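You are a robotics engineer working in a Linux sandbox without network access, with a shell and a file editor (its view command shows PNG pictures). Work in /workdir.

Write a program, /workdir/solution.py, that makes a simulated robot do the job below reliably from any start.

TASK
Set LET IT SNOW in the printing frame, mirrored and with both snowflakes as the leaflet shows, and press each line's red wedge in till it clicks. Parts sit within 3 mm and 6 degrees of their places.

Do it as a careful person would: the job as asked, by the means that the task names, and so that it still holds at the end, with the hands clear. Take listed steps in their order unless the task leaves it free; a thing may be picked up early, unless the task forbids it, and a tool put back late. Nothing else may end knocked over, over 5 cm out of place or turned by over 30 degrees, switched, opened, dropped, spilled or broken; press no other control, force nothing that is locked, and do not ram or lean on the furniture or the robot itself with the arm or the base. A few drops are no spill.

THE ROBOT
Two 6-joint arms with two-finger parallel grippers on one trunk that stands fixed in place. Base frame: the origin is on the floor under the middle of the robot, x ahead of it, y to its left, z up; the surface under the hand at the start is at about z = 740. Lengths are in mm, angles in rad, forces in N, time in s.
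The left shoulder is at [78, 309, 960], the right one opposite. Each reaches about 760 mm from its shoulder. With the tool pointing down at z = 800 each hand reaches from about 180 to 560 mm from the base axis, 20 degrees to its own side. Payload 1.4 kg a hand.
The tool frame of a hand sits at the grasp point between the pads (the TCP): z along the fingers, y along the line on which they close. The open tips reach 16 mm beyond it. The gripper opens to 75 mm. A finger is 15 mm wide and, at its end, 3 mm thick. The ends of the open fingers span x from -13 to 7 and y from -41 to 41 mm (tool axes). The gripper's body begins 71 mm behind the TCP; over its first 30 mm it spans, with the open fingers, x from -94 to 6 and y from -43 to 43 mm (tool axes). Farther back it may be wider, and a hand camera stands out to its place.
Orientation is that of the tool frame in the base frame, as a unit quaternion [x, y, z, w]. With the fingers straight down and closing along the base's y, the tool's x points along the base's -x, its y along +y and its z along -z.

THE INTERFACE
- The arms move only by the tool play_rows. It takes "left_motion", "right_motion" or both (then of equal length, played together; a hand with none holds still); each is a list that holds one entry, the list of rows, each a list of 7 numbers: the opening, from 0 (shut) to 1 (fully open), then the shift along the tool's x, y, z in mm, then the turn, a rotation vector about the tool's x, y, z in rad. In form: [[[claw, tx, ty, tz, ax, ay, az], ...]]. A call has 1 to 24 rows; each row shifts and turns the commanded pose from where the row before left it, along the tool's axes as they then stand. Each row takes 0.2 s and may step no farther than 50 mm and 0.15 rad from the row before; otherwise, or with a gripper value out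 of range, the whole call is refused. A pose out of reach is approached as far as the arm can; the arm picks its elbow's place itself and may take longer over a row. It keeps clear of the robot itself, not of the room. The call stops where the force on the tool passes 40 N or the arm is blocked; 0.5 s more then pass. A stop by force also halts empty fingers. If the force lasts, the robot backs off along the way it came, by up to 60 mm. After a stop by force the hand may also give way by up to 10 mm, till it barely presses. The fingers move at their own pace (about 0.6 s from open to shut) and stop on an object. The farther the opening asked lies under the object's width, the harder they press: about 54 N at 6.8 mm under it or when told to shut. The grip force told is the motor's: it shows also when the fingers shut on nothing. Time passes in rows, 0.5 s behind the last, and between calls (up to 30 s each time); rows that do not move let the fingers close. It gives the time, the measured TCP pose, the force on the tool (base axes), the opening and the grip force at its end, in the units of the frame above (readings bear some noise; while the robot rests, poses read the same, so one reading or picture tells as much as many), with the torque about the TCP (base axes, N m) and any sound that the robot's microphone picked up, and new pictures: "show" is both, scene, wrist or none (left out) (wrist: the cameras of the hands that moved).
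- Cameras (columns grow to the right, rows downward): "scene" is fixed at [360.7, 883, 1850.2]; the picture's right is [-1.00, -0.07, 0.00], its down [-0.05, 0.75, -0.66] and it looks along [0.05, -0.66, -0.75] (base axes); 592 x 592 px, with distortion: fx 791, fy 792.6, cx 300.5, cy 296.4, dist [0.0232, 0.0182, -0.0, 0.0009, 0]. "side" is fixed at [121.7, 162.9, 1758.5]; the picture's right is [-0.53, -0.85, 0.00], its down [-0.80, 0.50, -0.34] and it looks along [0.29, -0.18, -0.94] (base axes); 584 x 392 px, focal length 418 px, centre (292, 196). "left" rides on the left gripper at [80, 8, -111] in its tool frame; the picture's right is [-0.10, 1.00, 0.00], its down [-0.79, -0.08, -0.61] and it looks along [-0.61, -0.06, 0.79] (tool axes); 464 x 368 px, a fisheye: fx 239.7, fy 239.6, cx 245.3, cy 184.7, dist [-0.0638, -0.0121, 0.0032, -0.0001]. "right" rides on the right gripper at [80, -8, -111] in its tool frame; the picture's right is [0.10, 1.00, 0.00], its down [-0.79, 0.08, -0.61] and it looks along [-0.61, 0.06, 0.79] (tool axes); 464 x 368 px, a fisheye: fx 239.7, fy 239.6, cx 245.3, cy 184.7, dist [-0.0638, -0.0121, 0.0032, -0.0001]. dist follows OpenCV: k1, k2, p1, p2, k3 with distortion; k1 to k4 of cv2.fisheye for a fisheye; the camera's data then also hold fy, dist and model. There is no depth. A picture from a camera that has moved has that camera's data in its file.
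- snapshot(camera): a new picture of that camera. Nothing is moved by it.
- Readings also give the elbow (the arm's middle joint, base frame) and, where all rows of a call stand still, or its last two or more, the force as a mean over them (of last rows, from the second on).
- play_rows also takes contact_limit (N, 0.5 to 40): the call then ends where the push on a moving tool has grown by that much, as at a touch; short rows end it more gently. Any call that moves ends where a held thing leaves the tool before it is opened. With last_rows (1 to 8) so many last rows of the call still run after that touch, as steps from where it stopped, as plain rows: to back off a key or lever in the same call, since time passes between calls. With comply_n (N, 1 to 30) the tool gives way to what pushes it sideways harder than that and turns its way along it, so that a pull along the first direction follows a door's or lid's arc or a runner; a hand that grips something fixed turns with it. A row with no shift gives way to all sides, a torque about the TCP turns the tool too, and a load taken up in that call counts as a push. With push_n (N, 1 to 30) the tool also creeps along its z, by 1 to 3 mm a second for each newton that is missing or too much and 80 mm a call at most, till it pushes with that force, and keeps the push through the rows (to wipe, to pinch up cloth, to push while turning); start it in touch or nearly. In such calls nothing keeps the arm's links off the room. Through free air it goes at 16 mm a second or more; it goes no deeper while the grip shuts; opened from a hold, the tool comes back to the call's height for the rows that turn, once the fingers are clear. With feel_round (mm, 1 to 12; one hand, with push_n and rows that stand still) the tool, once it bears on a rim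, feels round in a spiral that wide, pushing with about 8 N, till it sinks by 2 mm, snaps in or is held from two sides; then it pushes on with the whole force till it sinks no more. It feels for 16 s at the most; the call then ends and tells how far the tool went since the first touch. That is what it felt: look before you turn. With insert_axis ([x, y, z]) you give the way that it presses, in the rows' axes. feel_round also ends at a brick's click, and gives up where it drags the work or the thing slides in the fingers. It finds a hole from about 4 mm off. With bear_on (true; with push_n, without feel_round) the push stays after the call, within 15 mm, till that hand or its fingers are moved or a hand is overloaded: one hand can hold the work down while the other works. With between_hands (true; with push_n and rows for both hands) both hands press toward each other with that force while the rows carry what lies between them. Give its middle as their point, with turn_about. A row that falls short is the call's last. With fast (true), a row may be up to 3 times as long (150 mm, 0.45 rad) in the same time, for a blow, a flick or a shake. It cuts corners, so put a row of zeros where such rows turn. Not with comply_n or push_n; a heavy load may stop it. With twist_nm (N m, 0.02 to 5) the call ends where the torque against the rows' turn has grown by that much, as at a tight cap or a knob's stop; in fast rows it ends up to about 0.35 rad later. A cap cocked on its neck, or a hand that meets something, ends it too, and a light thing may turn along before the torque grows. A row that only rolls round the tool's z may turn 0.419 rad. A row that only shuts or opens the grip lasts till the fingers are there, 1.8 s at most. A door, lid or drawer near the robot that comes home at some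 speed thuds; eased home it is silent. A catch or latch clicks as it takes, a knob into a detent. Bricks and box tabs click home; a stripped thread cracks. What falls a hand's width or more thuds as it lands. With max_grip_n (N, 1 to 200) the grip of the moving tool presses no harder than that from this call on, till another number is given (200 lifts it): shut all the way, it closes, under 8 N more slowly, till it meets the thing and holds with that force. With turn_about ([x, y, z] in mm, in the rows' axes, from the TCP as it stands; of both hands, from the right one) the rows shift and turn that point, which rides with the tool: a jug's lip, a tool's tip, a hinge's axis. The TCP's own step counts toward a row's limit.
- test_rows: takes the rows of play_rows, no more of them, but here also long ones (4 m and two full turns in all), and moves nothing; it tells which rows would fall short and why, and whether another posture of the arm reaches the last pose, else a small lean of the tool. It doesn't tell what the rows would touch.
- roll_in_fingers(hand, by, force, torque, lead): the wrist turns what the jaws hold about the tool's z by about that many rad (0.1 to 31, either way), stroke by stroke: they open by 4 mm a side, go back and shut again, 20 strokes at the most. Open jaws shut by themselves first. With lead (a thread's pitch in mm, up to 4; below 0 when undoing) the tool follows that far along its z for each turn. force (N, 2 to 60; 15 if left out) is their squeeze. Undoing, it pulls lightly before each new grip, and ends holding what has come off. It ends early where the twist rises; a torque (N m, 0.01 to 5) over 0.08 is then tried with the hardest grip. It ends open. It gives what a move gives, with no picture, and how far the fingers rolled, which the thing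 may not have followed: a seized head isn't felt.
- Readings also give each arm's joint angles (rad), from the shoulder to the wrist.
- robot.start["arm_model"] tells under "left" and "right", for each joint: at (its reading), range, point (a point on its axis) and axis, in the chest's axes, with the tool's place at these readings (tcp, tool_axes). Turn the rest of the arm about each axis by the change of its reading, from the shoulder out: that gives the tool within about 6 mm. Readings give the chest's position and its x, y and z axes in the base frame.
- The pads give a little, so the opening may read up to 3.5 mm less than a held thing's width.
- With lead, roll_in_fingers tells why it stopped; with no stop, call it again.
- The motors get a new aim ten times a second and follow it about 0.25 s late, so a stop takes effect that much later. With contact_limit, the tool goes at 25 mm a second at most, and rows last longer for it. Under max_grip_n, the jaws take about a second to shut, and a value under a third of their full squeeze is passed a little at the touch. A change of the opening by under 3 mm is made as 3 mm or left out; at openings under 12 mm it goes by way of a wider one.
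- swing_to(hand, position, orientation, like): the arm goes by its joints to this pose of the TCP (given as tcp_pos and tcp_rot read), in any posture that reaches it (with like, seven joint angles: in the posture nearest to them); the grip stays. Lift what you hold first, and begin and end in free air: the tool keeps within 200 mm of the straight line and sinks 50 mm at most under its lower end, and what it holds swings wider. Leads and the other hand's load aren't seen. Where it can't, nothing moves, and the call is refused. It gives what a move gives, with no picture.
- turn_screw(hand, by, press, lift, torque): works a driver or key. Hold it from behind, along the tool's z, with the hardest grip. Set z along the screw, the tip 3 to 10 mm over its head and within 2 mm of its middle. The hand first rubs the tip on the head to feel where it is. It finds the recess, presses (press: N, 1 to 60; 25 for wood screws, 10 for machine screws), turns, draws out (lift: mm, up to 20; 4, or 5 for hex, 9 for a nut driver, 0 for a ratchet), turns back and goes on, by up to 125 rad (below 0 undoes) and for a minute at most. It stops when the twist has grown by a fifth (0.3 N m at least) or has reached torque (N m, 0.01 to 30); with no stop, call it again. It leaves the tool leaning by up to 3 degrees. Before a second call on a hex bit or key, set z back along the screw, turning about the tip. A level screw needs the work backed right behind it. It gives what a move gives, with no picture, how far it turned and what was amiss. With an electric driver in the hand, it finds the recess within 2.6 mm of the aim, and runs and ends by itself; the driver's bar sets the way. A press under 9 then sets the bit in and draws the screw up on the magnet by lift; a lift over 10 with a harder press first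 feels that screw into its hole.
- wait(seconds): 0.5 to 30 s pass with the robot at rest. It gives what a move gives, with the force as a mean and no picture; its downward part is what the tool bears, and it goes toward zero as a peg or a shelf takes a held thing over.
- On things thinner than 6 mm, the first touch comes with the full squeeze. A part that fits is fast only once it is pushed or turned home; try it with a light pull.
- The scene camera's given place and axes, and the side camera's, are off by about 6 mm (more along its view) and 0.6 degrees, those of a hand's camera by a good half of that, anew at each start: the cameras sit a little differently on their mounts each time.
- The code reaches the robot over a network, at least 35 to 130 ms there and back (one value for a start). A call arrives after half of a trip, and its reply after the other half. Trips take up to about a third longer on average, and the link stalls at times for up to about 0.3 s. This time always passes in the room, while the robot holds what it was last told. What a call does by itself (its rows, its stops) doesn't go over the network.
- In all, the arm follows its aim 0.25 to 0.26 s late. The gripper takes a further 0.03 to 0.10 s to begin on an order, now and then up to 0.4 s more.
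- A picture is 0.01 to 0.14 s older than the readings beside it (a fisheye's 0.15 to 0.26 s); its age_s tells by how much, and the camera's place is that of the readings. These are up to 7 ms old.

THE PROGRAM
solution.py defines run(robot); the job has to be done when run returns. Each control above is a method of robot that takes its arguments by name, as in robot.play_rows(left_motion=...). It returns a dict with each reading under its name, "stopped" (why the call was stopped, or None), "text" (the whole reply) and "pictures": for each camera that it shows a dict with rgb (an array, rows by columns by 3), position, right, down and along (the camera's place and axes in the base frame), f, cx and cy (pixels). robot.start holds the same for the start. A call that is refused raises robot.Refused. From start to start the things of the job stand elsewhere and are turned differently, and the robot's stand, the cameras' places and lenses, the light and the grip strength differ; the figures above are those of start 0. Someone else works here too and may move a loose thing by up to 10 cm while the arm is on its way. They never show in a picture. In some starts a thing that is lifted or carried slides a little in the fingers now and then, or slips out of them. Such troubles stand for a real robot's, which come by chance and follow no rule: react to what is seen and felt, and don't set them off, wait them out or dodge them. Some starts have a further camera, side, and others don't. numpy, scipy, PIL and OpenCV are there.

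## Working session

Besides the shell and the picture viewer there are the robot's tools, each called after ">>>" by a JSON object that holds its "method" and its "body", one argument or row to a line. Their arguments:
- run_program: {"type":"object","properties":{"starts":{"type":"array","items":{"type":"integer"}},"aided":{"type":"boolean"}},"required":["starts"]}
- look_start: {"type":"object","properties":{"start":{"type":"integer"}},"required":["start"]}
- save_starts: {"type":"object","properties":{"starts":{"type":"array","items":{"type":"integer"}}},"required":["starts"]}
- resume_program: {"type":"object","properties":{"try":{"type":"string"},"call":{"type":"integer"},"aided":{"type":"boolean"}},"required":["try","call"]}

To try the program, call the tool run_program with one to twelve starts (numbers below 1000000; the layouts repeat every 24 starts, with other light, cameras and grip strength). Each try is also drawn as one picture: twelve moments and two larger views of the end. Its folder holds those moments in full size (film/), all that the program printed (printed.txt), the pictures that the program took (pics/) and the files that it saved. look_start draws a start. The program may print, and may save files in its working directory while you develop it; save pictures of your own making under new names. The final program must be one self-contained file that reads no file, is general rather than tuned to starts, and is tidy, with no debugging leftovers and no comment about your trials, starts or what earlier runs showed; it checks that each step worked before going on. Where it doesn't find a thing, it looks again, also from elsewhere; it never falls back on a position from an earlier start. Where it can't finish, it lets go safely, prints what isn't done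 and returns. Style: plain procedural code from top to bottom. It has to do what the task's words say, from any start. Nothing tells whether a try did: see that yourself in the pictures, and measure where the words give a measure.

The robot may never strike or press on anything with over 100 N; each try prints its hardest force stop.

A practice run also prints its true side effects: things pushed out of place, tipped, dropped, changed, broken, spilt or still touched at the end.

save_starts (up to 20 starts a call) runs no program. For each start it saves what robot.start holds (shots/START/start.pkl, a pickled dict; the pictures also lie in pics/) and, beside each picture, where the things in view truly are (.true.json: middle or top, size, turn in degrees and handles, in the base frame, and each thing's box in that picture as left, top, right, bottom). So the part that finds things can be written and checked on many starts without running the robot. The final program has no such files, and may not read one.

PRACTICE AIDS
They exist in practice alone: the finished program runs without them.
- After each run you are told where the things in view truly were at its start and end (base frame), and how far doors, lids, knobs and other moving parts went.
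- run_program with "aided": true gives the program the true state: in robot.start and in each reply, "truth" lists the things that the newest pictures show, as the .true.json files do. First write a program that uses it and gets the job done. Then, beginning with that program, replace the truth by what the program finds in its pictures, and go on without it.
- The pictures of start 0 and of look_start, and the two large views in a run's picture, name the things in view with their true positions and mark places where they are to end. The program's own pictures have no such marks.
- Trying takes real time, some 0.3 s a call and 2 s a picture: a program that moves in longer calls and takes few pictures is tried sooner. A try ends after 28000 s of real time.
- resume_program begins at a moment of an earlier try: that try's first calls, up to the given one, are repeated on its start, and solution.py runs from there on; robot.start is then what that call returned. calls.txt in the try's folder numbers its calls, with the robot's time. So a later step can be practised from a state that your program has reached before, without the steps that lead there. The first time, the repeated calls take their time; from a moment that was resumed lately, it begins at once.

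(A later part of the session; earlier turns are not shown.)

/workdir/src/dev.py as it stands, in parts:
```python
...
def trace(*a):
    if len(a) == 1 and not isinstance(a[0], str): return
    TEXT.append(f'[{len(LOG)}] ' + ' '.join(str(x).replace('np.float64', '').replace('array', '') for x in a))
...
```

```bash
cd /workdir && cat src/c_robot.py; cat src/dev.py
```

```text
# ---------------------------------------------------------------- what is known of the arms and the things

# An arm's true angles are its readings, plus a fixed offset, a part that wanders as it moves, backlash and sag.
OFFSET, WANDER, BACKLASH, SAG, STAND = slice(0, 6), slice(6, 12), slice(12, 18), slice(18, 24), slice(24, 27)
ARM_MEAN = np.r_[np.zeros(12), np.full(6, 0.002), np.zeros(9)]
ARM_SPREAD = np.r_[0.015, 0.015, 0.015, 0.03, 0.03, 0.04, np.full(6, 0.004), np.full(6, 0.002),
                   0, 0.004, 0.004, 0.01, 0.01, 0, 2, 2, 2]

# How far a command has to lead each joint to move it up or down against its friction, and the joints' stiffness.
LAG = {1: np.array([9, 22, 16, 25, 19, 18]) / 1000, -1: np.array([9, 34, 21, 25, 20, 19]) / 1000}
STIFFNESS = np.array([80, 80, 80, 10, 10, 10]) * 1000

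# What a fit gets wrong of the frame's pose and of a tray's, whose rim's edges look much alike.
PLATE_DOUBT = {'frame': (0.15, 0.1, 0.2, 0.1 * DEG, 0.1 * DEG, 0.05 * DEG),
               'tray': (3, 3, 4, 1.5 * DEG, 1.5 * DEG, DEG)}

# STATE holds the filter's mean and covariance. A thing's 'where' is 'loose', 'held', 'set' or 'gone'.
STATE = {}
ARMS = {}
THINGS = {}


def add_unknowns(mean, spread):
    n, m = len(STATE['mean']), len(mean)
    STATE['mean'] = np.r_[STATE['mean'], mean]
    STATE['cov'] = np.pad(STATE['cov'], (0, m)) + np.diag(np.r_[np.zeros(n), np.square(spread)])
    return np.arange(n, n + m)


def read_pose(reply, hand):
    return pose(Rotation.from_quat(reply[hand + '_tcp_rot']).as_matrix(), reply[hand + '_tcp_pos'])


def read_angles(reply, hand):
    """The motors' angles: the coarse joint readings, refined by the reading of the tool's pose."""
    j, s = np.round(np.array(reply[hand + '_joint angles']) / DEG, 1) * DEG, -SIDE[hand]
    q = np.array([s * j[0], j[1], j[3], j[4], s * (np.pi / 2 - j[5]), -s * j[6]])
    T, trust = forward(hand, q), 1 / np.array([0.15, 0.15, 0.15, 0.001, 0.001, 0.001])
    off = np.kron(np.eye(2), T[:3, :3]) @ between(T, read_pose(reply, hand)) * trust
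    J = jacobian(hand, q) * trust[:, None]
    return q + np.linalg.solve(J.T @ J + np.eye(6) / 0.0005 ** 2, J.T @ off)


def levers(hand, q):
    """How strongly the arm's weight turns each joint."""
    return -jacobian(hand, q, (-44, 0, -130))[2] / 100 - [0, 4, 2.5, 0, 0, 0]


def begin(robot):
    STATE.update(robot=robot, mean=np.zeros(0), cov=np.zeros((0, 0)), clicks=0, working=None, homes=[])
    THINGS.clear()
    for hand in SIDE:
        T = read_pose(robot.start, hand)
        ARMS[hand] = {'index': add_unknowns(ARM_MEAN, ARM_SPREAD), 'aim': T, 'read': inverse(hand, T),
                      'play': np.zeros(6), 'claw': 1.0, 'lost': False, 'held': None, 'shunned': [], 'blur': 0.9,
                      'mount': inv(T) @ camera_pose(robot.start['pictures'][hand]),
                      'lag': {way: LAG[way].copy() for way in LAG}}
    take_readings(robot.start)


def take_readings(reply):
    """Enters the arms' readings. The more an arm has moved, the less is known of how its angles have wandered."""
    for hand, arm in ARMS.items():
        read = read_angles(reply, hand)
        moved = read - arm['read']
        arm.update(read=read, play=np.clip(arm['play'] + moved / 0.006, -1, 1), levers=levers(hand, read),
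                   opening=reply[hand + '_width'], force=np.array(reply[hand + '_force']))
        keep = np.exp(-0.01 - 2 * abs(moved) - np.linalg.norm(moved))
        i = arm['index'][WANDER]
        STATE['mean'][i] *= keep
        STATE['cov'][i] *= keep[:, None]
        STATE['cov'][:, i] *= keep
        STATE['cov'][i, i] += ARM_SPREAD[WANDER] ** 2 * (1 - keep ** 2)


def angles(hand, mean=None):
    """The arm's true angles, as far as they are known."""
    arm = ARMS[hand]
    x = (STATE['mean'] if mean is None else mean)[arm['index']]
    return arm['read'] + x[OFFSET] + x[WANDER] - x[BACKLASH] * arm['play'] + x[SAG] * arm['levers']


def tool(hand, mean=None):
    """The tool's true pose, as far as it is known."""
    mean = STATE['mean'] if mean is None else mean
    return shift(*mean[ARMS[hand]['index'][STAND]]) @ forward(hand, angles(hand, mean))


def angles_for(hand, T):
    return inverse(hand, shift(*-STATE['mean'][ARMS[hand]['index'][STAND]]) @ T)


def readings_for(hand, q, slack):
    """What the arm will read at these true angles, with its backlash taken up that way."""
    x = STATE['mean'][ARMS[hand]['index']]
    keep = np.exp(-np.linalg.norm(q - angles(hand)))
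    return q - x[OFFSET] - x[WANDER] * keep + x[BACKLASH] * slack - x[SAG] * levers(hand, q)


def note(name, kind, T, spread):
    """Enters a thing that rests level at the pose T, forgetting where it was before."""
    if name not in THINGS:
        THINGS[name] = {'index': add_unknowns(np.zeros(3), np.zeros(3))}
    THINGS[name].update(kind=kind, z=T[2, 3], where='loose')
    i = THINGS[name]['index']
    STATE['mean'][i] = T[0, 3], T[1, 3], heading(T)
    STATE['cov'][i] = STATE['cov'][:, i] = 0
    loosen(name, spread)


def loosen(name, spread):
    i = THINGS[name]['index']
    STATE['cov'][i, i] += np.array([spread[0], spread[0], spread[1]]) ** 2


def place_of(name, mean=None):
    thing = THINGS[name]
    if thing['where'] == 'set':
        return place_of('frame', mean) @ thing['seat']
    x, y, turn = (STATE['mean'] if mean is None else mean)[thing['index']]
    return pose(rz(turn), (x, y, thing['z']))


def plates():
    """The frame and the trays, as far as they are found."""
    return [name for name, thing in THINGS.items() if thing['kind'] not in WIDTH and thing['where'] == 'loose']


def parts(*wheres):
    return [name for name, thing in THINGS.items() if thing['kind'] in WIDTH and thing['where'] in wheres]


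def part_doubt(T):
    """The covariance of what a fit gets wrong of a part at T in the camera's axes, mostly along the line of sight."""
    sight = T[:3, :3].T @ T[:3, 3] / np.linalg.norm(T[:3, 3])
    doubt = np.diag(np.array([0.2, 0.2, 0.2, 2 * DEG, 2 * DEG, 0.4 * DEG]) ** 2)
    doubt[:3, :3] += np.outer(sight, sight) * (np.linalg.norm(T[:3, 3]) / 100) ** 4
    return doubt


def expect(hand, name):
    """A thing's expected pose in the camera's axes, how that depends on the unknowns, and its covariance."""
    def view(mean):
        return inv(tool(hand, mean) @ ARMS[hand]['mount']) @ place_of(name, mean)

    T, J = view(STATE['mean']), np.zeros((6, len(STATE['mean'])))
    for i in np.r_[ARMS[hand]['index'], THINGS[name]['index']]:
        mean = STATE['mean'].copy()
        mean[i] += 1e-5
        J[:, i] = between(T, view(mean)) / 1e-5
    kind = THINGS[name]['kind']
    doubt = part_doubt(T) if kind in WIDTH else np.diag(np.square(PLATE_DOUBT[kind]))
    return T, J, J @ STATE['cov'] @ J.T + doubt


def learn(expected, J, spread, found, info):
    """Updates the unknowns with a pose that was fitted under the expectation, and that fit's information."""
    gain = STATE['cov'] @ J.T @ np.linalg.inv(spread)
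    STATE['mean'] += gain @ between(expected, found)
    cov = STATE['cov'] - gain @ (spread - np.linalg.inv(info + np.linalg.inv(spread))) @ gain.T
    STATE['cov'] = (cov + cov.T) / 2


def surprise(expected, spread, found):
    step = between(expected, found)
    return step @ np.linalg.solve(spread, step)


# ---------------------------------------------------------------- moving

def ask(control, **arguments):
    """Calls one of the robot's controls, and counts the clicks that it has heard."""
    reply = getattr(STATE['robot'], control)(**arguments)
    STATE['clicks'] += any(sound in reply['text'].partition('heard:')[2] for sound in ('click', 'snap'))
    return reply


def rows_through(arm, commands, longest):
    """The rows that lead through these commanded poses, none more than so many times a row's limit."""
    aim, rows = arm['aim'], []
    for goal in commands:
        step = between(aim, goal)
        size = max(np.linalg.norm(step[:3]) / 49, np.linalg.norm(step[3:]) / 0.148) / longest
        for left in range(int(size) + 1, 0, -1):
            step = between(aim, goal) / left
            aim = aim @ twist(step)
            rows.append([float(v) for v in (arm['claw'], *step)])
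    return rows


def play(hand, commands, **options):
    """Sends the arm through these commanded angles. Raises InterruptedError if the robot stops short of them."""
    arm = ARMS[hand]
    goals = [forward(hand, np.clip(q, LOW_STOP, HIGH_STOP)) for q in commands]
    rows = rows_through(arm, goals, 1)
    for first in range(0, len(rows), 24):
        reply = ask('play_rows', **{hand + '_motion': [rows[first:first + 24]]}, **options)
        take_readings(reply)
        if reply['stopped'] or 'out of reach' in reply['text']:
            arm.update(aim=read_pose(reply, hand), lost=True)
            raise InterruptedError(reply['stopped'] or 'out of reach')
    arm['aim'] = goals[-1]
    if arm['held'] and arm['opening'] < 7:
        raise InterruptedError('the fingers are empty')


def lag(arm, way):
    """How far each command has to lead its joint to move it that way; for no way, the middle of the dead band."""
    up, down = arm['lag'][1], arm['lag'][-1]
    return np.where(way > 0, up, np.where(way < 0, -down, (up - down) / 2))


def follow(hand, path, free=True):
    """Moves through a list of true angles, one to a row, with each command leading its joint by its friction."""
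    arm = ARMS[hand]
    here, slack, commands = angles(hand), arm['play'], []
    steps = np.diff([here] + list(path), axis=0)
    began = arm['read']
    for q, step in zip(path, steps):
        way = np.sign(step) * (abs(step) > 0.0003)
        slack = np.where(way, way, slack)
        goal = readings_for(hand, q, slack)
        commands.append(goal + lag(arm, way))
    play(hand, commands + [commands[-1], goal + lag(arm, 0 * way)])
    for j in np.flatnonzero((way * (arm['read'] - began) > 0.015) & (abs(steps[-1]) < 0.05) & free):
        arm['lag'][way[j]][j] += np.clip(0.4 * way[j] * (goal - arm['read'])[j], -0.003, 0.003)


def line_to(start, goal, pace):
    """Poses along the straight line to goal, pace mm apart."""
    step = between(start, goal)
    n = int(max(np.linalg.norm(step[:3]) / pace, np.linalg.norm(step[3:]) / 0.012 / pace)) + 1
    return [start @ twist(step * (i + 1) / n) for i in range(n)]


def glide(hand, goal, pace=6):
    follow(hand, [angles_for(hand, T) for T in line_to(tool(hand), goal, pace)])


def swing_path(hand, start, goal):
    """Angles that carry the tool over a low arc to goal, with the wrist taking the way round that it can."""
    a, b, way = angles_for(hand, start), angles_for(hand, goal), goal[:3, 3] - start[:3, 3]
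    n = int(max(np.linalg.norm(way) / 35, abs(b - a).sum() / 0.16)) + 2
    path = []
    for share in np.sin(np.arange(1, n + 1) / n * np.pi / 2):
        place = start[:3, 3] + way * share + [0, 0, min(n - 2, 12) * np.sin(share * np.pi)]
        path.append(angles_for(hand, pose(forward(hand, a + (b - a) * share)[:3, :3], place)))
    return path


def swing(hand, goal):
    if ARMS[hand]['lost']:
        resync(hand)
    follow(hand, swing_path(hand, tool(hand), goal))
    if ARMS[hand]['lost']:
        resync(hand)
        glide(hand, goal)


def can_go(hand, *goals):
    """Asks the robot whether the arm can swing through these poses without meeting its limits or the robot's body."""
    commands = []
    for start, goal in zip((tool(hand),) + goals, goals):
        path = swing_path(hand, start, goal)
        commands += [forward(hand, readings_for(hand, q, 0)) for q in path[::-(len(path) // 4 + 2)][::-1]]
    inward = (shoulder(hand) - goals[-1][:3, 3]) * [1, 1, 0]
    commands.append(shift(*inward * 15 / np.linalg.norm(inward)) @ commands[-1])
    reply = ask('test_rows', **{hand + '_motion': [rows_through(ARMS[hand], commands, 20)]})
    if any('fall short' in key for key in reply):
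        ARMS[hand]['shunned'].append((goals[-1], np.inf))
        return False
    return True


def strain(hand, T):
    """How hard a tool pose, or each of an array, is for an arm: 0 if it is easy, infinite if it is out of range."""
    q = angles_for(hand, T) - STATE['mean'][ARMS[hand]['index'][OFFSET]]
    room = np.minimum(q - LOW_STOP, HIGH_STOP - q)[..., [0, 1, 3, 4, 5]].min(-1)
    camera, clearance = T[..., :3, :] @ np.r_[CAMERA, 1], shelf_room(T)
    shortfalls = ((1.15 - q[..., 2]) / 0.3, (0.35 - room) / 0.15, (q[..., 2] - 2.5) / 0.2, (200 - camera[..., 0]) / 30,
                  (35 - clearance) / 8, -(T[..., 1, 3] * SIDE[hand] + 100) / 100)
    possible = (q[..., 2] > 0.55) & (room > 0.06) & (clearance > 13)
    cost = np.where(possible, sum(np.maximum(s, 0) ** 2 for s in shortfalls), np.inf)
    for failed, penalty in ARMS[hand]['shunned']:
        cost += np.where(np.linalg.norm((T - failed)[..., :3, :] * [100, 100, 100, 1], axis=(-2, -1)) < 22, penalty, 0)
    return cost


def miss(hand, goal, point):
    """How far a point of the tool and the tool's turn are from the goal, in the goal's own level axes."""
    now, level = tool(hand), level_axes(goal)
    turn = Rotation.from_matrix(goal[:3, :3] @ now[:3, :3].T).as_rotvec()
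    return np.r_[level.T @ (apply(goal, point) - apply(now, point)), level.T @ turn]


def level_axes(T):
    """Axes with z up and y along the line on which the fingers close."""
    return rz(np.arctan2(-T[0, 1], T[1, 1]))


def settle(hand, goal, allowed, point=(0, 0, 16)):
    """Nudges single joints past their friction till the tool is as near the goal as allowed."""
    arm, axes = ARMS[hand], np.kron(np.eye(2), level_axes(goal).T)
    extra = np.zeros(6)
    for _ in range(10):
        off = miss(hand, goal, point) / allowed
        if abs(off).max() < 1 or np.linalg.norm(arm['force']) > 4:
            break
        J = axes @ jacobian(hand, angles(hand), point) / allowed[:, None]
        scatter = ((J * [0.0018, 0.003, 0.003, 0.002, 0.0015, 0.002]) ** 2).sum(0)
        options = []
        for chosen in np.unpackbits(np.arange(1, 64, dtype=np.uint8)[:, None], axis=1)[:, 2:]:
            A = J * chosen
            step = np.linalg.solve(A.T @ A + 300 * np.eye(6), A.T @ off)
            options.append((((off - A @ step) ** 2).sum() + 300 * step @ step + scatter @ chosen, step))
        cost, step = min(options, key=lambda option: option[0])
        if cost > off @ off:
            break
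        way, began = np.sign(step) * (abs(step) > 1e-6), arm['read']
        pulse = began + lag(arm, way) + step + way * extra
        play(hand, [pulse, pulse, began + step + lag(arm, 0 * way)])
        short = way * (step - arm['read'] + began)
        extra += np.where(short > 0.7 * abs(step), 0.003, np.clip(0.5 * short, -0.004, 0.004))
    return abs(miss(hand, goal, point) / allowed).max() < 1


def bearing(hand, T, point, force):
    """The angles to ask for so that the tool, held up at T, presses on a point of it with that force."""
    q = angles_for(hand, T)
    return q + jacobian(hand, q, point)[:3].T @ force / STIFFNESS


def ease(hand):
    """Takes the push off the tool and leaves it where it is."""
    arm = ARMS[hand]
    play(hand, [arm['read'] + lag(arm, np.zeros(6))] * 2)


def set_fingers(hand, opening, **options):
    arm = ARMS[hand]
    arm['claw'] = opening / 75
    play(hand, [inverse(hand, arm['aim'])] * 2, **options)


def resync(hand):
    """After a stop the commanded pose is uncertain; a swing to the present pose, in free air, fixes it again."""
    T = forward(hand, ARMS[hand]['read'])
    try:
        take_readings(ask('swing_to', hand=hand, position=T[:3, 3].tolist(),
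                          orientation=Rotation.from_matrix(T[:3, :3]).as_quat().tolist()))
        ARMS[hand].update(aim=T, lost=False)
    except STATE['robot'].Refused:
        pass


def park(hand):
    swing(hand, pose(rz(0.3 * SIDE[hand]) @ DOWN, (300, 390 * SIDE[hand], 900)))


def take_turn(hand):
    """Parks the other arm, so that this one has the table to itself."""
    if STATE['working'] not in (None, hand):
        park(STATE['working'])
    STATE['working'] = hand


# ---------------------------------------------------------------- looking

def snap(camera):
    return ask('snapshot', camera=camera)['pictures'][camera]


def part_view(hand, name):
    """A part's pose in the camera's axes."""
    arm = ARMS[hand]
    if arm['held'] == name:
        return inv(arm['mount']) @ arm['grip']
    return inv(tool(hand) @ arm['mount']) @ place_of(name)


def shown_height(name):
    return height(THINGS[name]['kind']) - SLOT_DEPTH * (THINGS[name]['where'] == 'set')


def unhidden(hand, pic, name):
    """The pixels in which neither the fingers nor other parts get in the way of this thing."""
    arm = ARMS[hand]
    clear = clear_view(pic, inv(arm['mount']), arm['opening'])
    others = np.ones_like(clear)
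    views = {n: part_view(hand, n) for n in parts('loose', 'set') + [arm['held']] if n}
    for n in sorted(views, key=lambda n: -np.linalg.norm(views[n][:3, 3])):
        corners = apply(views[n], part_corners(THINGS[n]['kind'], shown_height(n)))
        if corners[:, 2].min() > 20:
            hull = cv2.convexHull(np.int32(project(pic, corners) * 8))
            cv2.fillConvexPoly(others, hull, int(n == name), shift=3)
            if n != name:
                cv2.polylines(others, [hull], True, 0, 3, shift=3)
    return clear & others


def see_plate(hand, pic, name, start=None):
    """Fits the frame or a tray near where it is expected, and learns from that. Tells whether it is there."""
    expected, J, spread = expect(hand, name)
    fit = fit_plate(pic, unhidden(hand, pic, name), THINGS[name]['kind'], expected, spread, start)
    trace('plate', name, fit and (round(fit[2], 2), round(surprise(expected, spread, fit[0]), 1), between(expected, fit[0]) * UNITS))
    if fit is None or fit[2] < 0.52 or surprise(expected, spread, fit[0]) > 60:
        return False
    learn(expected, J, spread, *fit[:2])
    return True


def track_part(hand, pic, name, expected, spread):
    """Fits a part where it is expected, and where it looks most alike within the spread. Gives the likelier fit."""
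    kind, clear, tall = THINGS[name]['kind'], unhidden(hand, pic, name), shown_height(name)
    reach = np.clip(3 * np.sqrt(spread[:3, :3].diagonal().max()) * pic['f'] / np.linalg.norm(expected[:3, 3]), 4, 30)
    alike, fits = slide_part(pic, clear, kind, expected, tall, int(reach))[0], []
    far = np.linalg.norm(project(pic, alike[:3, 3]) - project(pic, expected[:3, 3])) > 2.5
    for start in (alike, expected)[:1 + far]:
        fit = fit_part(pic, clear, kind, expected, spread, ARMS[hand]['blur'], start, tall)
        likeness = fit and slide_part(pic, clear, kind, fit[0], tall, 2)[1]
        trace('part', name, fit and (round(likeness, 2), round(fit[2], 2), round(surprise(expected, spread, fit[0]), 1), between(expected, fit[0]) * UNITS))
        if fit and fit[2] < 0.25 and likeness > 0.4 and surprise(expected, spread, fit[0]) < 50:
            fits.append(fit)
    return min(fits, key=lambda fit: fit[2] * (30 + surprise(expected, spread, fit[0])), default=None)


def see_part(hand, pic, name):
    """Fits a loose part near where it is expected, and learns from that. Tells whether it is there."""
    expected, J, spread = expect(hand, name)
    fit = track_part(hand, pic, name, expected, spread)
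    if fit:
        learn(expected, J, spread, *fit[:2])
    return bool(fit)


def see_held(hand, pic):
    """Measures how far the part has slid down in the fingers, by its shift across the line of sight."""
    arm, name = ARMS[hand], ARMS[hand]['held']
    expected = part_view(hand, name)
    axes = np.kron(np.eye(2), arm['grip'][:3, :3].T)
    spread = axes @ np.diag(np.array([2, 0.5, 3, 0.5 * DEG, 3 * DEG, 0.5 * DEG]) ** 2) @ axes.T
    fit = fit_part(pic, unhidden(hand, pic, name), THINGS[name]['kind'], expected, spread, arm['blur'])
    if fit is None or fit[2] > 0.17:
        fit = track_part(hand, pic, name, expected, spread)
    if fit and fit[2] < 0.1:
        was, lower = project(pic, apply(expected, [(0, 0, -8), (0, 0, -9)]))
        down = np.linalg.norm(lower - was)
        moved = (project(pic, apply(fit[0], (0, 0, -8))) - was) @ (lower - was) / down
        trace('held', name, round(fit[2], 2), round(moved, 1))
        if 1.4 < moved < 9 * down:
            trace('SLID', round(moved / down, 1))
            arm['grip'] = arm['grip'] @ shift(0, 0, -moved / down)
    trace('held unseen', name) if not (fit and fit[2] < 0.1) else None
import pickle, time, sys
np.set_printoptions(precision=2, suppress=True, linewidth=200)
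UNITS = np.array([1, 1, 1, 1 / DEG, 1 / DEG, 1 / DEG])
LOG = []
WALL = []
TEXT = []
def trace(*a):
    if len(a) == 1 and not isinstance(a[0], str): return
    TEXT.append(f'[{len(LOG)}] ' + ' '.join(str(x).replace('np.float64', '').replace('array', '') for x in a))
class Spy:
    def __init__(s, robot):
        s.r = robot; s.start = robot.start; s.Refused = robot.Refused
        if 'left' not in (s.start.get('pictures') or {}):
            for hand in SIDE:
                T = read_pose(robot.wait(seconds=0.5), hand); T[2, 3] = max(T[2, 3], 900)
                robot.swing_to(hand=hand, position=T[:3, 3].tolist(), orientation=Rotation.from_matrix(T[:3, :3]).as_quat().tolist())
                robot.play_rows(**{hand + '_motion': [[[1, 0, 0, 0, 0, 0, 0]] * 3]})
            s.start = dict(robot.wait(seconds=0.5)); s.start['pictures'] = {}
            for cam in ('left', 'right', 'scene', 'side'):
                try: s.start['pictures'][cam] = robot.snapshot(camera=cam)['pictures'][cam]
                except robot.Refused: pass
    def __getattr__(s, n):
        def f(**kw):
            t0 = time.time(); r = getattr(s.r, n)(**kw); LOG.append((n, kw, r)); WALL.append((n, time.time() - t0, r.get('clock'), time.process_time()))
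            odd = [l for l in r['text'].split('\n') if not l.startswith(('left_', 'right_', 'chest', 'clock', 'stops so', 'stopped', 'head pan', 'left joints', 'right joints', 'truth')) and l.strip() and '.png' not in l]
            odd = [l for l in odd if l not in ('taken', 'every row is in reach')]
            if r['stopped'] or odd: trace('REPLY', r['stopped'], str(odd)[:200])
            return r
        return f
_run = run
def run(robot):
    LOG.clear(); TEXT.clear(); CASES.clear()
    spy = Spy(robot)
    try: _run(spy)
    except Exception:
        import traceback; trace(traceback.format_exc()); print(traceback.format_exc())
    finally:
        open('trace.txt', 'w').write('\n'.join(TEXT)); pickle.dump((spy.start, LOG, CASES), open('log.pkl', 'wb')); pickle.dump(WALL, open('wall.pkl', 'wb')); print('calls', len(LOG), 'cpu', round(time.process_time()), {k: round(sum(w[1] for w in WALL if w[0] == k)) for k in {w[0] for w in WALL}})
CASES = []
_track, _plate = track_part, fit_plate
def track_part(hand, pic, name, expected, spread, *a, **k):
    fit = _track(hand, pic, name, expected, spread, *a, **k)
    CASES.append(dict(what='held' if ARMS[hand]['held'] == name else THINGS[name]['where'], n=len(LOG), pic=pic, clear=np.packbits(unhidden(hand, pic, name)), kind=THINGS[name]['kind'], guess=expected, spread=spread, blur=ARMS[hand]['blur'], tall=shown_height(name), fit=fit, mount=ARMS[hand]['mount']))
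    return fit
def fit_plate(pic, clear, kind, guess, spread, start=None):
    fit = _plate(pic, clear, kind, guess, spread, start)
    CASES.append(dict(what='plate', n=len(LOG), pic=pic, clear=np.packbits(clear), kind=kind, guess=guess, spread=spread, fit=fit))
    return fit
```

```bash
cd /workdir && ls runs/027_start111/pics | sed -n 280,330p | tr '\n' ' '; ls runs/027_start111/film
```

```text
511_right.png 514_right.json 514_right.png 517_right.json 517_right.png 522_right.json 522_right.png 529_left.json 529_left.png 531_left.json 531_left.png 533_left.json 533_left.png 539_left.json 539_left.png 541_left.json 541_left.png 546_left.json 546_left.png 549_left.json 549_left.png 559_left.json 559_left.png 562_left.json 562_left.png 573_left.json 573_left.png 574_left.json 574_left.png 575_left.json 575_left.png 576_left.json 576_left.png 581_left.json 581_left.png 584_left.json 584_left.png 586_left.json 586_left.png 597_left.json 597_left.png 598_left.json 598_left.png 599_left.json 599_left.png 600_left.json 600_left.png 605_left.json 605_left.png 609_left.json 609_left.png 00_0s.png
01_32s.png
02_103s.png
03_169s.png
04_252s.png
05_357s.png
06_443s.png
07_609s.png
08_837s.png
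09_1030s.png
10_1204s.png
11_1348s.png
```

View /workdir/runs/027_start111/film.png

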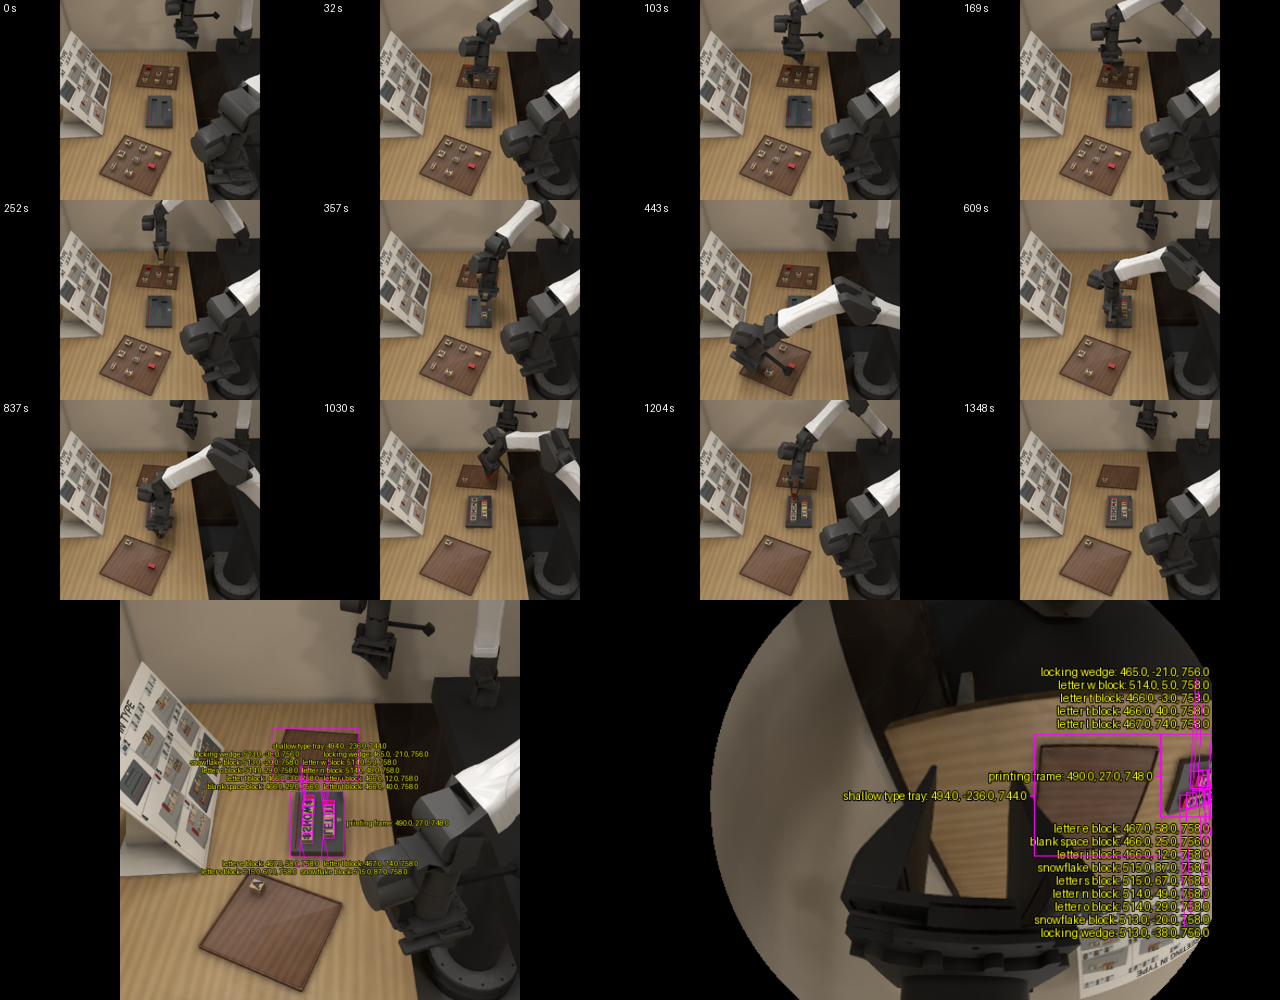

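```bash
cd /workdir && python - <<'E'
from PIL import Image, ImageDraw
names=['522_right','539_left','546_left','549_left','559_left','562_left','573_left','581_left','597_left']
W=Image.new('RGB',(3*600,3*480))
for i,n in enumerate(names):
    im=Image.open(f'runs/027_start111/pics/{n}.png').convert('RGB')
    if n not in('581_left',): im=im.crop((145,90,345,250))
    im=im.resize((600,480),Image.LANCZOS)
    ImageDraw.Draw(im).text((5,5),n,fill='yellow')
    W.paste(im,(i%3*600,i//3*480))
W.save('/tmp/m.png')
E
```

```text
(no output)
```

View /tmp/m.png

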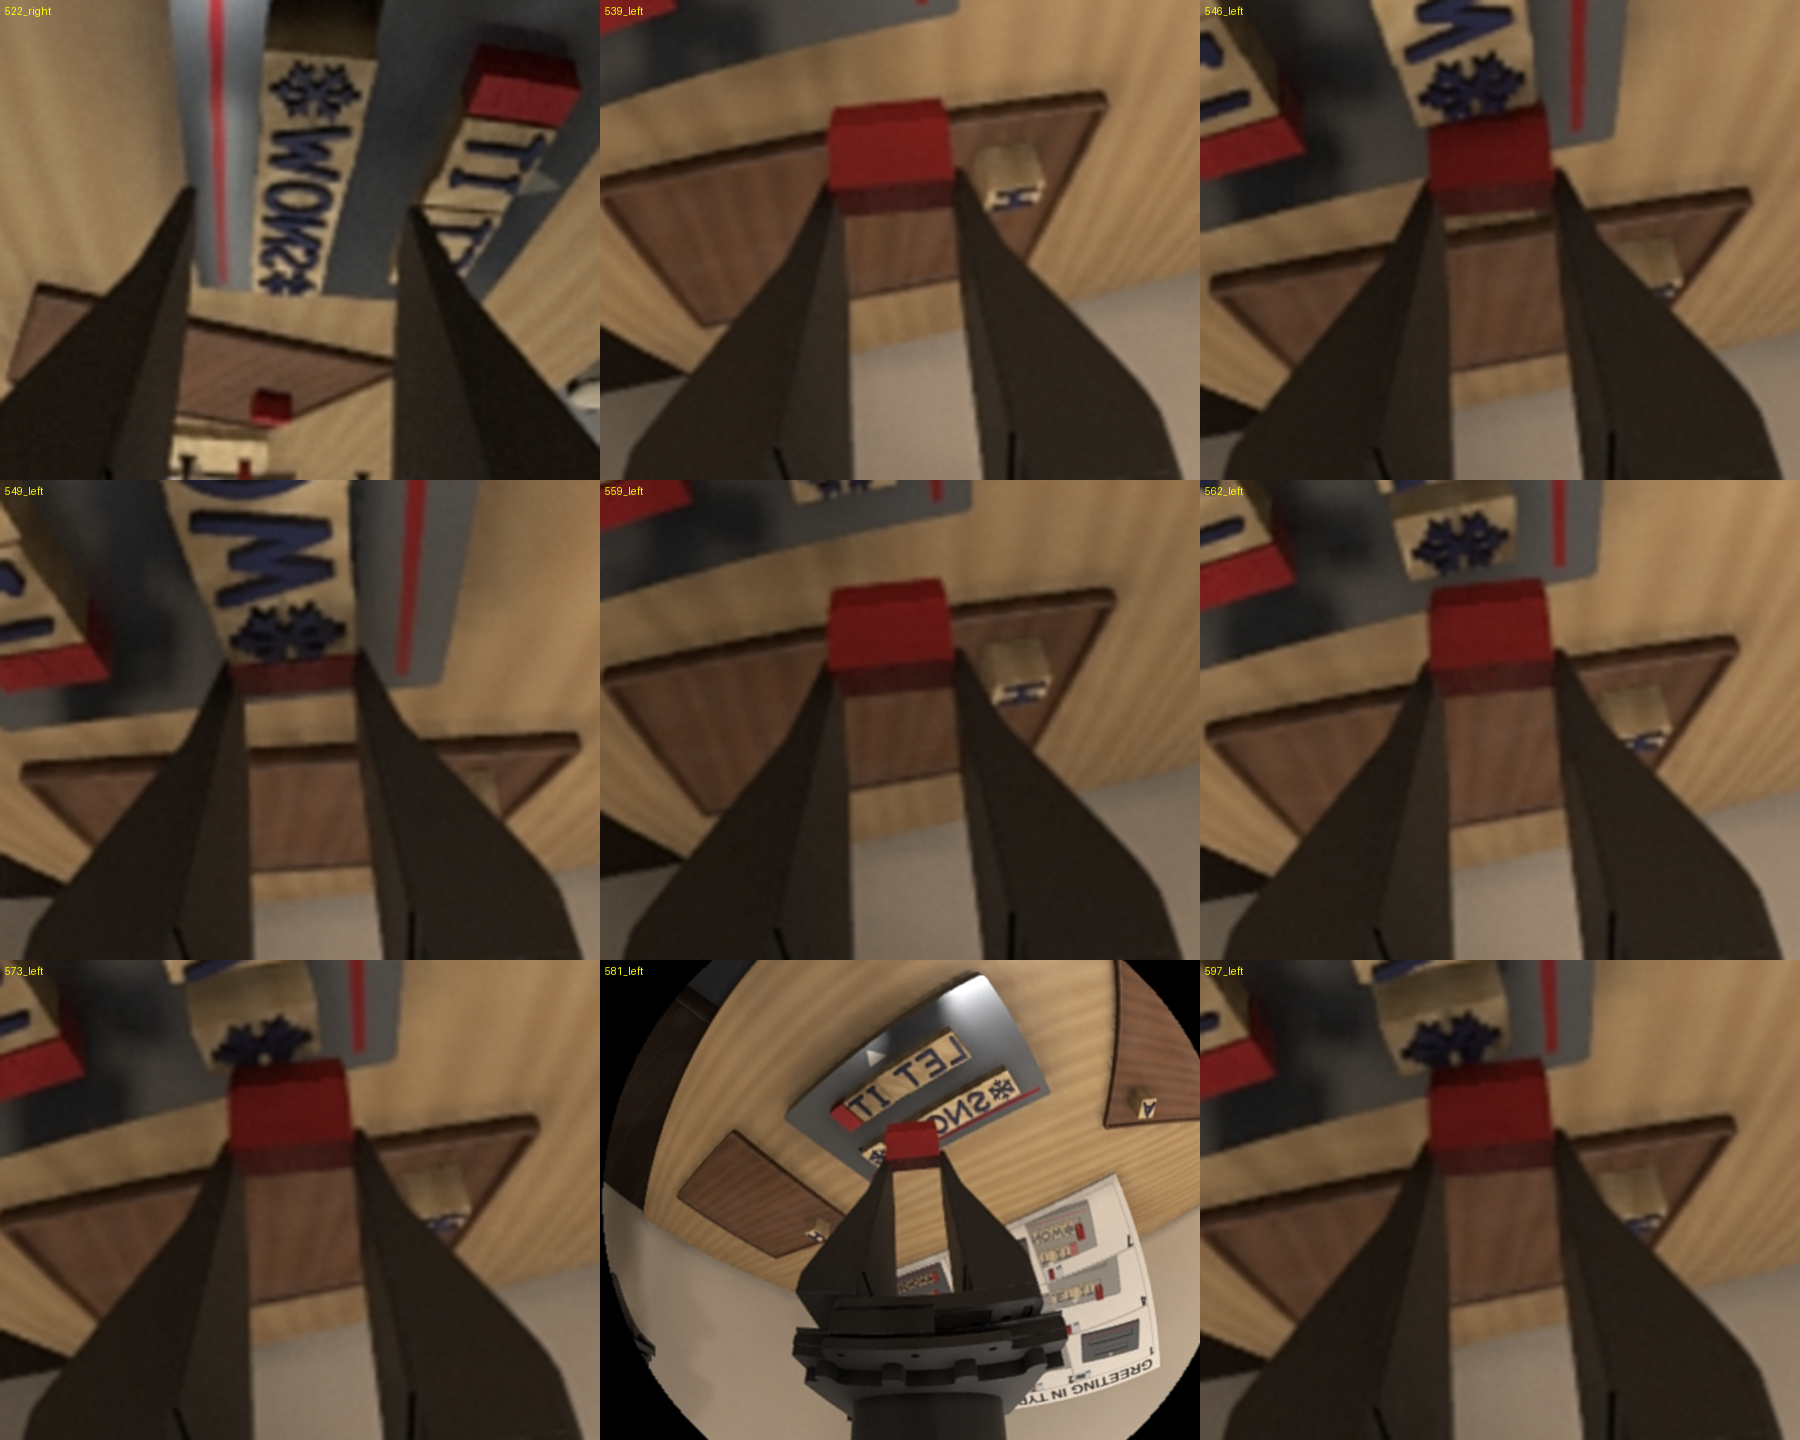

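```bash
cd /workdir && cat > wst.py <<'E'
import glob,re,sys
import numpy as np
rows=[]
for f in sorted(glob.glob('runs/02[0-9]_*/trace.txt')+glob.glob('runs/03[0-9]_*/trace.txt')):
    L=open(f).read().split('\n')
    for i,l in enumerate(L):
        m=re.match(r'\[(\d+)\] insert # over (\S+) entry (\S+) tilt (\S+)',l)
        if not m: continue
        ed=[];snap=False
        for k in L[i+1:]:
            if re.match(r'\[\d+\] (=====|---|RETRY|insert)',k): break
            if 'snap' in k: snap=True
            e=re.match(r'\[(\d+)\] edge \[(.*?)\] \[(.*?)\] F \[(.*?)\]',k)
            if e: ed.append((int(e[1]),*[np.array(x.split(),float) for x in e.groups()[1:]]))
        pr=[e for e in ed if e[3][2]>6 and e[1][2]<6]
        if not pr: continue
        pre=[e for e in ed if e[0]<pr[0][0]][-1]
        print(f[5:17],m[1],'over',m[2],'tilt',m[4],'snap' if snap else 'NONE',len(pr),'pre',pre[1],pre[2],'z',[float(e[1][2]) for e in pr],'F',[float(e[3][2]) for e in pr])
E
python wst.py | awk '{print}' | sort -k8,8n -k6,6n | cut -c1-200 | awk '{c[$8]++; if ($8>=3 || $7=="NONE") print} END {for (k in c) print k, c[k]}'; python wst.py | awk '{k=$6; n[k]++; s[k]+=$8} END {for (k in n) print "tilt",k,n[k],s[k]/n[k]}' | sort -k2,2n; cat src/e_plan.py | sed -n 1,140p
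```

```text
022_start92/ 528 over 5.2 tilt -12 snap 3 pre [-0.86  0.13  2.02] [ 0.2  -0.8   0.08] z [0.31, -1.4, -3.42] F [10.0, 15.2, 18.0]
022_start94/ 630 over 0.5 tilt 0 snap 3 pre [-1.28  0.27  0.87] [ 0.31 -0.43 -0.1 ] z [-0.93, -1.9, -4.24] F [8.5, 12.6, 16.0]
021_start75/ 452 over -0.8 tilt 10 snap 3 pre [-2.35  5.32  8.98] [ 8.13  0.22 -0.03] z [1.86, 0.91, -0.29] F [7.0, 11.3, 14.0]
022_start94/ 347 over -1.8 tilt 10 snap 3 pre [-2.31 -0.12  1.4 ] [-0.    0.04  0.01] z [-0.43, -1.71, -3.89] F [8.2, 13.1, 15.2]
027_start118 355 over -1.4 tilt 10 snap 3 pre [-1.24  0.08  0.4 ] [ 0.12 -0.11  0.1 ] z [-1.68, -2.99, -5.35] F [7.9, 12.1, 15.5]
020_start70/ 331 over -1.3 tilt 19 snap 3 pre [-1.84 -0.19  1.09] [0.47 0.15 0.06] z [-1.23, -3.2, -6.08] F [9.3, 12.1, 16.9]
027_start111 493 over -1.5 tilt 34 NONE 3 pre [ 0.36 -0.09  1.97] [ 0.56 -1.09 -0.17] z [0.52, -1.69, -2.88] F [9.7, 13.9, 18.0]
021_start76/ 515 over -5.0 tilt 19 NONE 4 pre [-1.84 -0.06  2.61] [-0.3   0.35 -0.09] z [1.63, 0.91, -0.03, -1.71] F [10.2, 14.8, 19.6, 23.9]
021_start76/ 538 over -5.0 tilt 19 NONE 4 pre [-1.68  0.    2.25] [ 0.41  0.41 -0.14] z [1.22, 0.38, -0.27, -2.37] F [11.8, 16.1, 18.2, 23.5]
021_start76/ 559 over -5.0 tilt 19 NONE 4 pre [-1.77 -0.01  2.56] [ 0.04  0.55 -0.07] z [1.7, 0.95, 0.42, -1.01] F [9.6, 15.5, 19.1, 23.8]
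021_start76/ 579 over -5.0 tilt 19 NONE 4 pre [-1.59 -0.05  2.26] [ 0.07  0.27 -0.28] z [1.25, 0.36, -0.35, -2.4] F [10.4, 15.3, 20.4, 24.5]
021_start76/ 599 over -5.0 tilt 19 NONE 4 pre [-1.35 -0.03  2.49] [0.09 0.32 0.04] z [1.81, 0.85, 0.57, -0.31] F [9.5, 14.8, 19.4, 24.4]
021_start76/ 619 over -5.0 tilt 19 NONE 4 pre [-1.57 -0.05  2.1 ] [ 0.21  0.48 -0.17] z [1.3, 0.57, -0.89, -2.43] F [10.2, 15.9, 20.3, 24.5]
1 21
2 72
3 7
4 6
tilt -12 5 2
tilt -11 1 1
tilt -1 1 2
tilt 0 23 1.78261
tilt 1 1 2
tilt 10 27 1.85185
tilt 18 1 2
tilt 19 29 2.41379
tilt 20 1 2
tilt 27 4 2
tilt 28 1 2
tilt 34 7 2
tilt 35 1 1
tilt 39 2 1
tilt 40 2 1.5


# ---------------------------------------------------------------- planning

# A part enters its slot leaning by LEAN, so that one lower edge dips in first and can be swept to the slot's wall.
LEAN = 8 * DEG
# The height from which a hand comes down, and the cost of putting a part down to take it anew.
HOVER = 45
REGRASP = 3
# A finger's outline, seen from the side.
FINGER = along_lines([[(7, 0, -30), (7, 0, 16), (-6, 0, 16), (-13, 0, 6), (-43, 0, -30)]], 1)[0]


def grasp(quarters, tilt):
    """The tool's pose in a part's axes, with the fingertips 8.5 mm under its top face."""
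    R = rz(quarters * np.pi / 2) @ ry(-tilt) @ DOWN
    return pose(R, (*-(R @ [0, 0, 11])[:2], -8.5 - (FINGER @ R[2]).min()))


GRASPS = np.array([grasp(quarters, tilt * DEG) for quarters in range(4) for tilt in (-12, 0, 10, 19, 27, 34, 40)])
LENGTHWISE = GRASPS[abs(GRASPS[:, 1, 1]) > 0.9]


def tilt_cost(grasps):
    return (grasps[:, 2, 0] / 0.42) ** 2


def opening_for(kind, G):
    return (DEPTH if abs(G[1, 1]) > 0.7 else WIDTH[kind]) + 19


def seat_of(line, place):
    """A part's pose in the frame's axes when its line is packed."""
    signs = LINES[line]
    x = SLOT_END[line] - sum(WIDTH[kind] for kind in signs[:place]) - WIDTH[signs[place]] / 2
    return shift(x, SLOT_Y[line], height(signs[place]) - SLOT_DEPTH)


def set_parts(line):
    return [name for name in parts('set') if THINGS[name]['seat'][1, 3] * SLOT_Y[line] > 0]


def free_end(line):
    """Where along its slot the parts of a line that are set so far end."""
    return min([THINGS[n]['seat'][0, 3] - WIDTH[THINGS[n]['kind']] / 2 for n in set_parts(line)] + [SLOT_END[line]])


def low_edge(seat, side):
    return shift(seat[0, 3], seat[1, 3] + side * DEPTH / 2, -SLOT_DEPTH)


def slot_pose(seat, side, along, gap, lift, lean):
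    """A part's pose with its low edge that far along from its seat, off the wall on that side and over the floor."""
    edge = low_edge(seat, side)
    return shift(along, side * (SLOT_SIDE - DEPTH / 2 - gap), lift) @ edge @ pose(rx(-side * lean)) @ inv(edge) @ seat


def overhang(kind, seat, G):
    """How far the fingers stand out from a part toward the part that is set before it."""
    outline = apply(pose(seat[:3, :3]) @ G, FINGER)
    return outline[outline[:, 2] < 1.5, 0].max(initial=-99) - WIDTH[kind] / 2


def reach_costs(hand, places, grasps):
    T = places[:, None] @ grasps
    return np.maximum(strain(hand, T), strain(hand, raised(T, HOVER)))


def seat_costs(hand, kind, seat, grasps):
    """The ways into a seat, as (pose, side to lean to), and the cost of each with each grasp."""
    frame = place_of('frame')
    seats = [seat] if kind in ONE_WAY_UP else [seat, seat @ pose(rz(np.pi))]
    ways, costs = [(S, side) for S in seats for side in (1, -1)], []
    for S, side in ways:
        places = frame @ np.array([S, slot_pose(S, side, 0, 4.5, 10, LEAN)])
        over = np.array([max(overhang(kind, S, G), 0) for G in grasps])
        away = side * (apply(inv(frame), shoulder(hand))[1] - S[1, 3]) < 0
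        cost = reach_costs(hand, places, grasps).max(0) + tilt_cost(grasps) + 0.15 * over + 0.1 * away
        costs.append(np.where(abs(grasps[:, 1, 1]) > 0.9, cost, np.inf))
    return ways, np.array(costs)


def resting_places(name):
    """Poses on free, flat spots in and between the trays at which a part can be put down, and how tight each is."""
    corners = np.vstack([apply(place_of(n), rectangle(0, *(FRAME if n == 'frame' else TRAY)[:2], 0)) for n in plates()])
    hull = cv2.convexHull(np.float32(corners[:, :2]))
    spots = np.array([(x, y, TABLE) for x in np.arange(*np.sort(corners[:, 0])[[0, -1]], 22)
                      for y in np.arange(*np.sort(corners[:, 1])[[0, -1]], 22)
                      if cv2.pointPolygonTest(hull, (x, y), True) > 24] + [(*place_of(name)[:2, 3], TABLE)])
    room = outside('frame', spots) - 45
    for other in plates() + parts('loose'):
        if THINGS[other]['kind'] == 'tray':
            room = np.minimum(room, 2 * (abs(outside(other, spots)) - 24))
        elif other not in (name, 'frame'):
            room = np.minimum(room, outside(other, spots) - 38)
    kind, places, costs = THINGS[name]['kind'], [], []
    for spot, free in zip(spots[room > 0], room[room > 0]):
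        floor = floor_at(spot)
        places += [pose(rz(turn), (*spot[:2], floor + height(kind))) for turn in np.arange(24) * 15 * DEG]
        # The plain space is hard to see on the table's wood.
        costs += [0.05 * max(15 - free, 0) + 2 * (kind == '_' and floor == TABLE)] * 24
    return np.reshape(places, (-1, 4, 4)), np.array(costs)


def detours(name, seat):
    """The resting places of a part, and what it costs to take it from each to its seat."""
    places, tight = resting_places(name)
    costs = [reach_costs(hand, places, GRASPS) + tilt_cost(GRASPS)
             + seat_costs(hand, THINGS[name]['kind'], seat, GRASPS)[1].min(0) for hand in SIDE]
    return places, np.min(costs, (0, 2)) + tight + REGRASP


def crowding(name, G, opening):
    """The cost of what stands near the open fingers at this grasp of a thing."""
    points = np.vstack([FINGER + np.outer(opening / 2 + thick, [0, side, 0])
                        for side in (-1, 1) for thick in (0 * FINGER[:, 2], 6 - FINGER[:, 2] / 5.5)])
    points = apply(place_of(name) @ G, points)
    room = min((outside(other, points[points[:, 2] < place_of(other)[2, 3] + 2]).min(initial=99)
                for other, thing in THINGS.items() if other != name and thing['where'] in ('loose', 'set')), default=99)
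    return (max(7 - room, 0) / 2) ** 2 if room > 1 else np.inf


def crowdings(name):
    return np.array([crowding(name, G, opening_for(THINGS[name]['kind'], G)) for G in GRASPS])


def best_pick(name, seat):
    """The cheapest way to start a loose part toward its seat: (cost, hand, grasp)."""
    kind, options = THINGS[name]['kind'], []
    places, onward = detours(name, seat)
    crowded = crowdings(name)
    for hand in SIDE:
        ways, direct = seat_costs(hand, kind, seat, GRASPS)
        detour = (reach_costs(hand, places, GRASPS) + onward[:, None]).min(0, initial=np.inf)
        costs = reach_costs(hand, place_of(name)[None], GRASPS)[0] + tilt_cost(GRASPS) + crowded
        costs += np.minimum(direct.min(0), detour) + 0.3 * (hand != STATE['working'])
        i = costs.argmin()
        G, S = GRASPS[i], ways[direct[:, i].argmin()][0]
        if direct[:, i].min() <= detour[i] and seat[0, 3] + WIDTH[kind] / 2 < SLOT_END[int(seat[1, 3] < 0)] - 1:
            G = shift(-S[0, 0] * np.clip(overhang(kind, S, G) + 2, 0, 3.5), 0, 0) @ G
```

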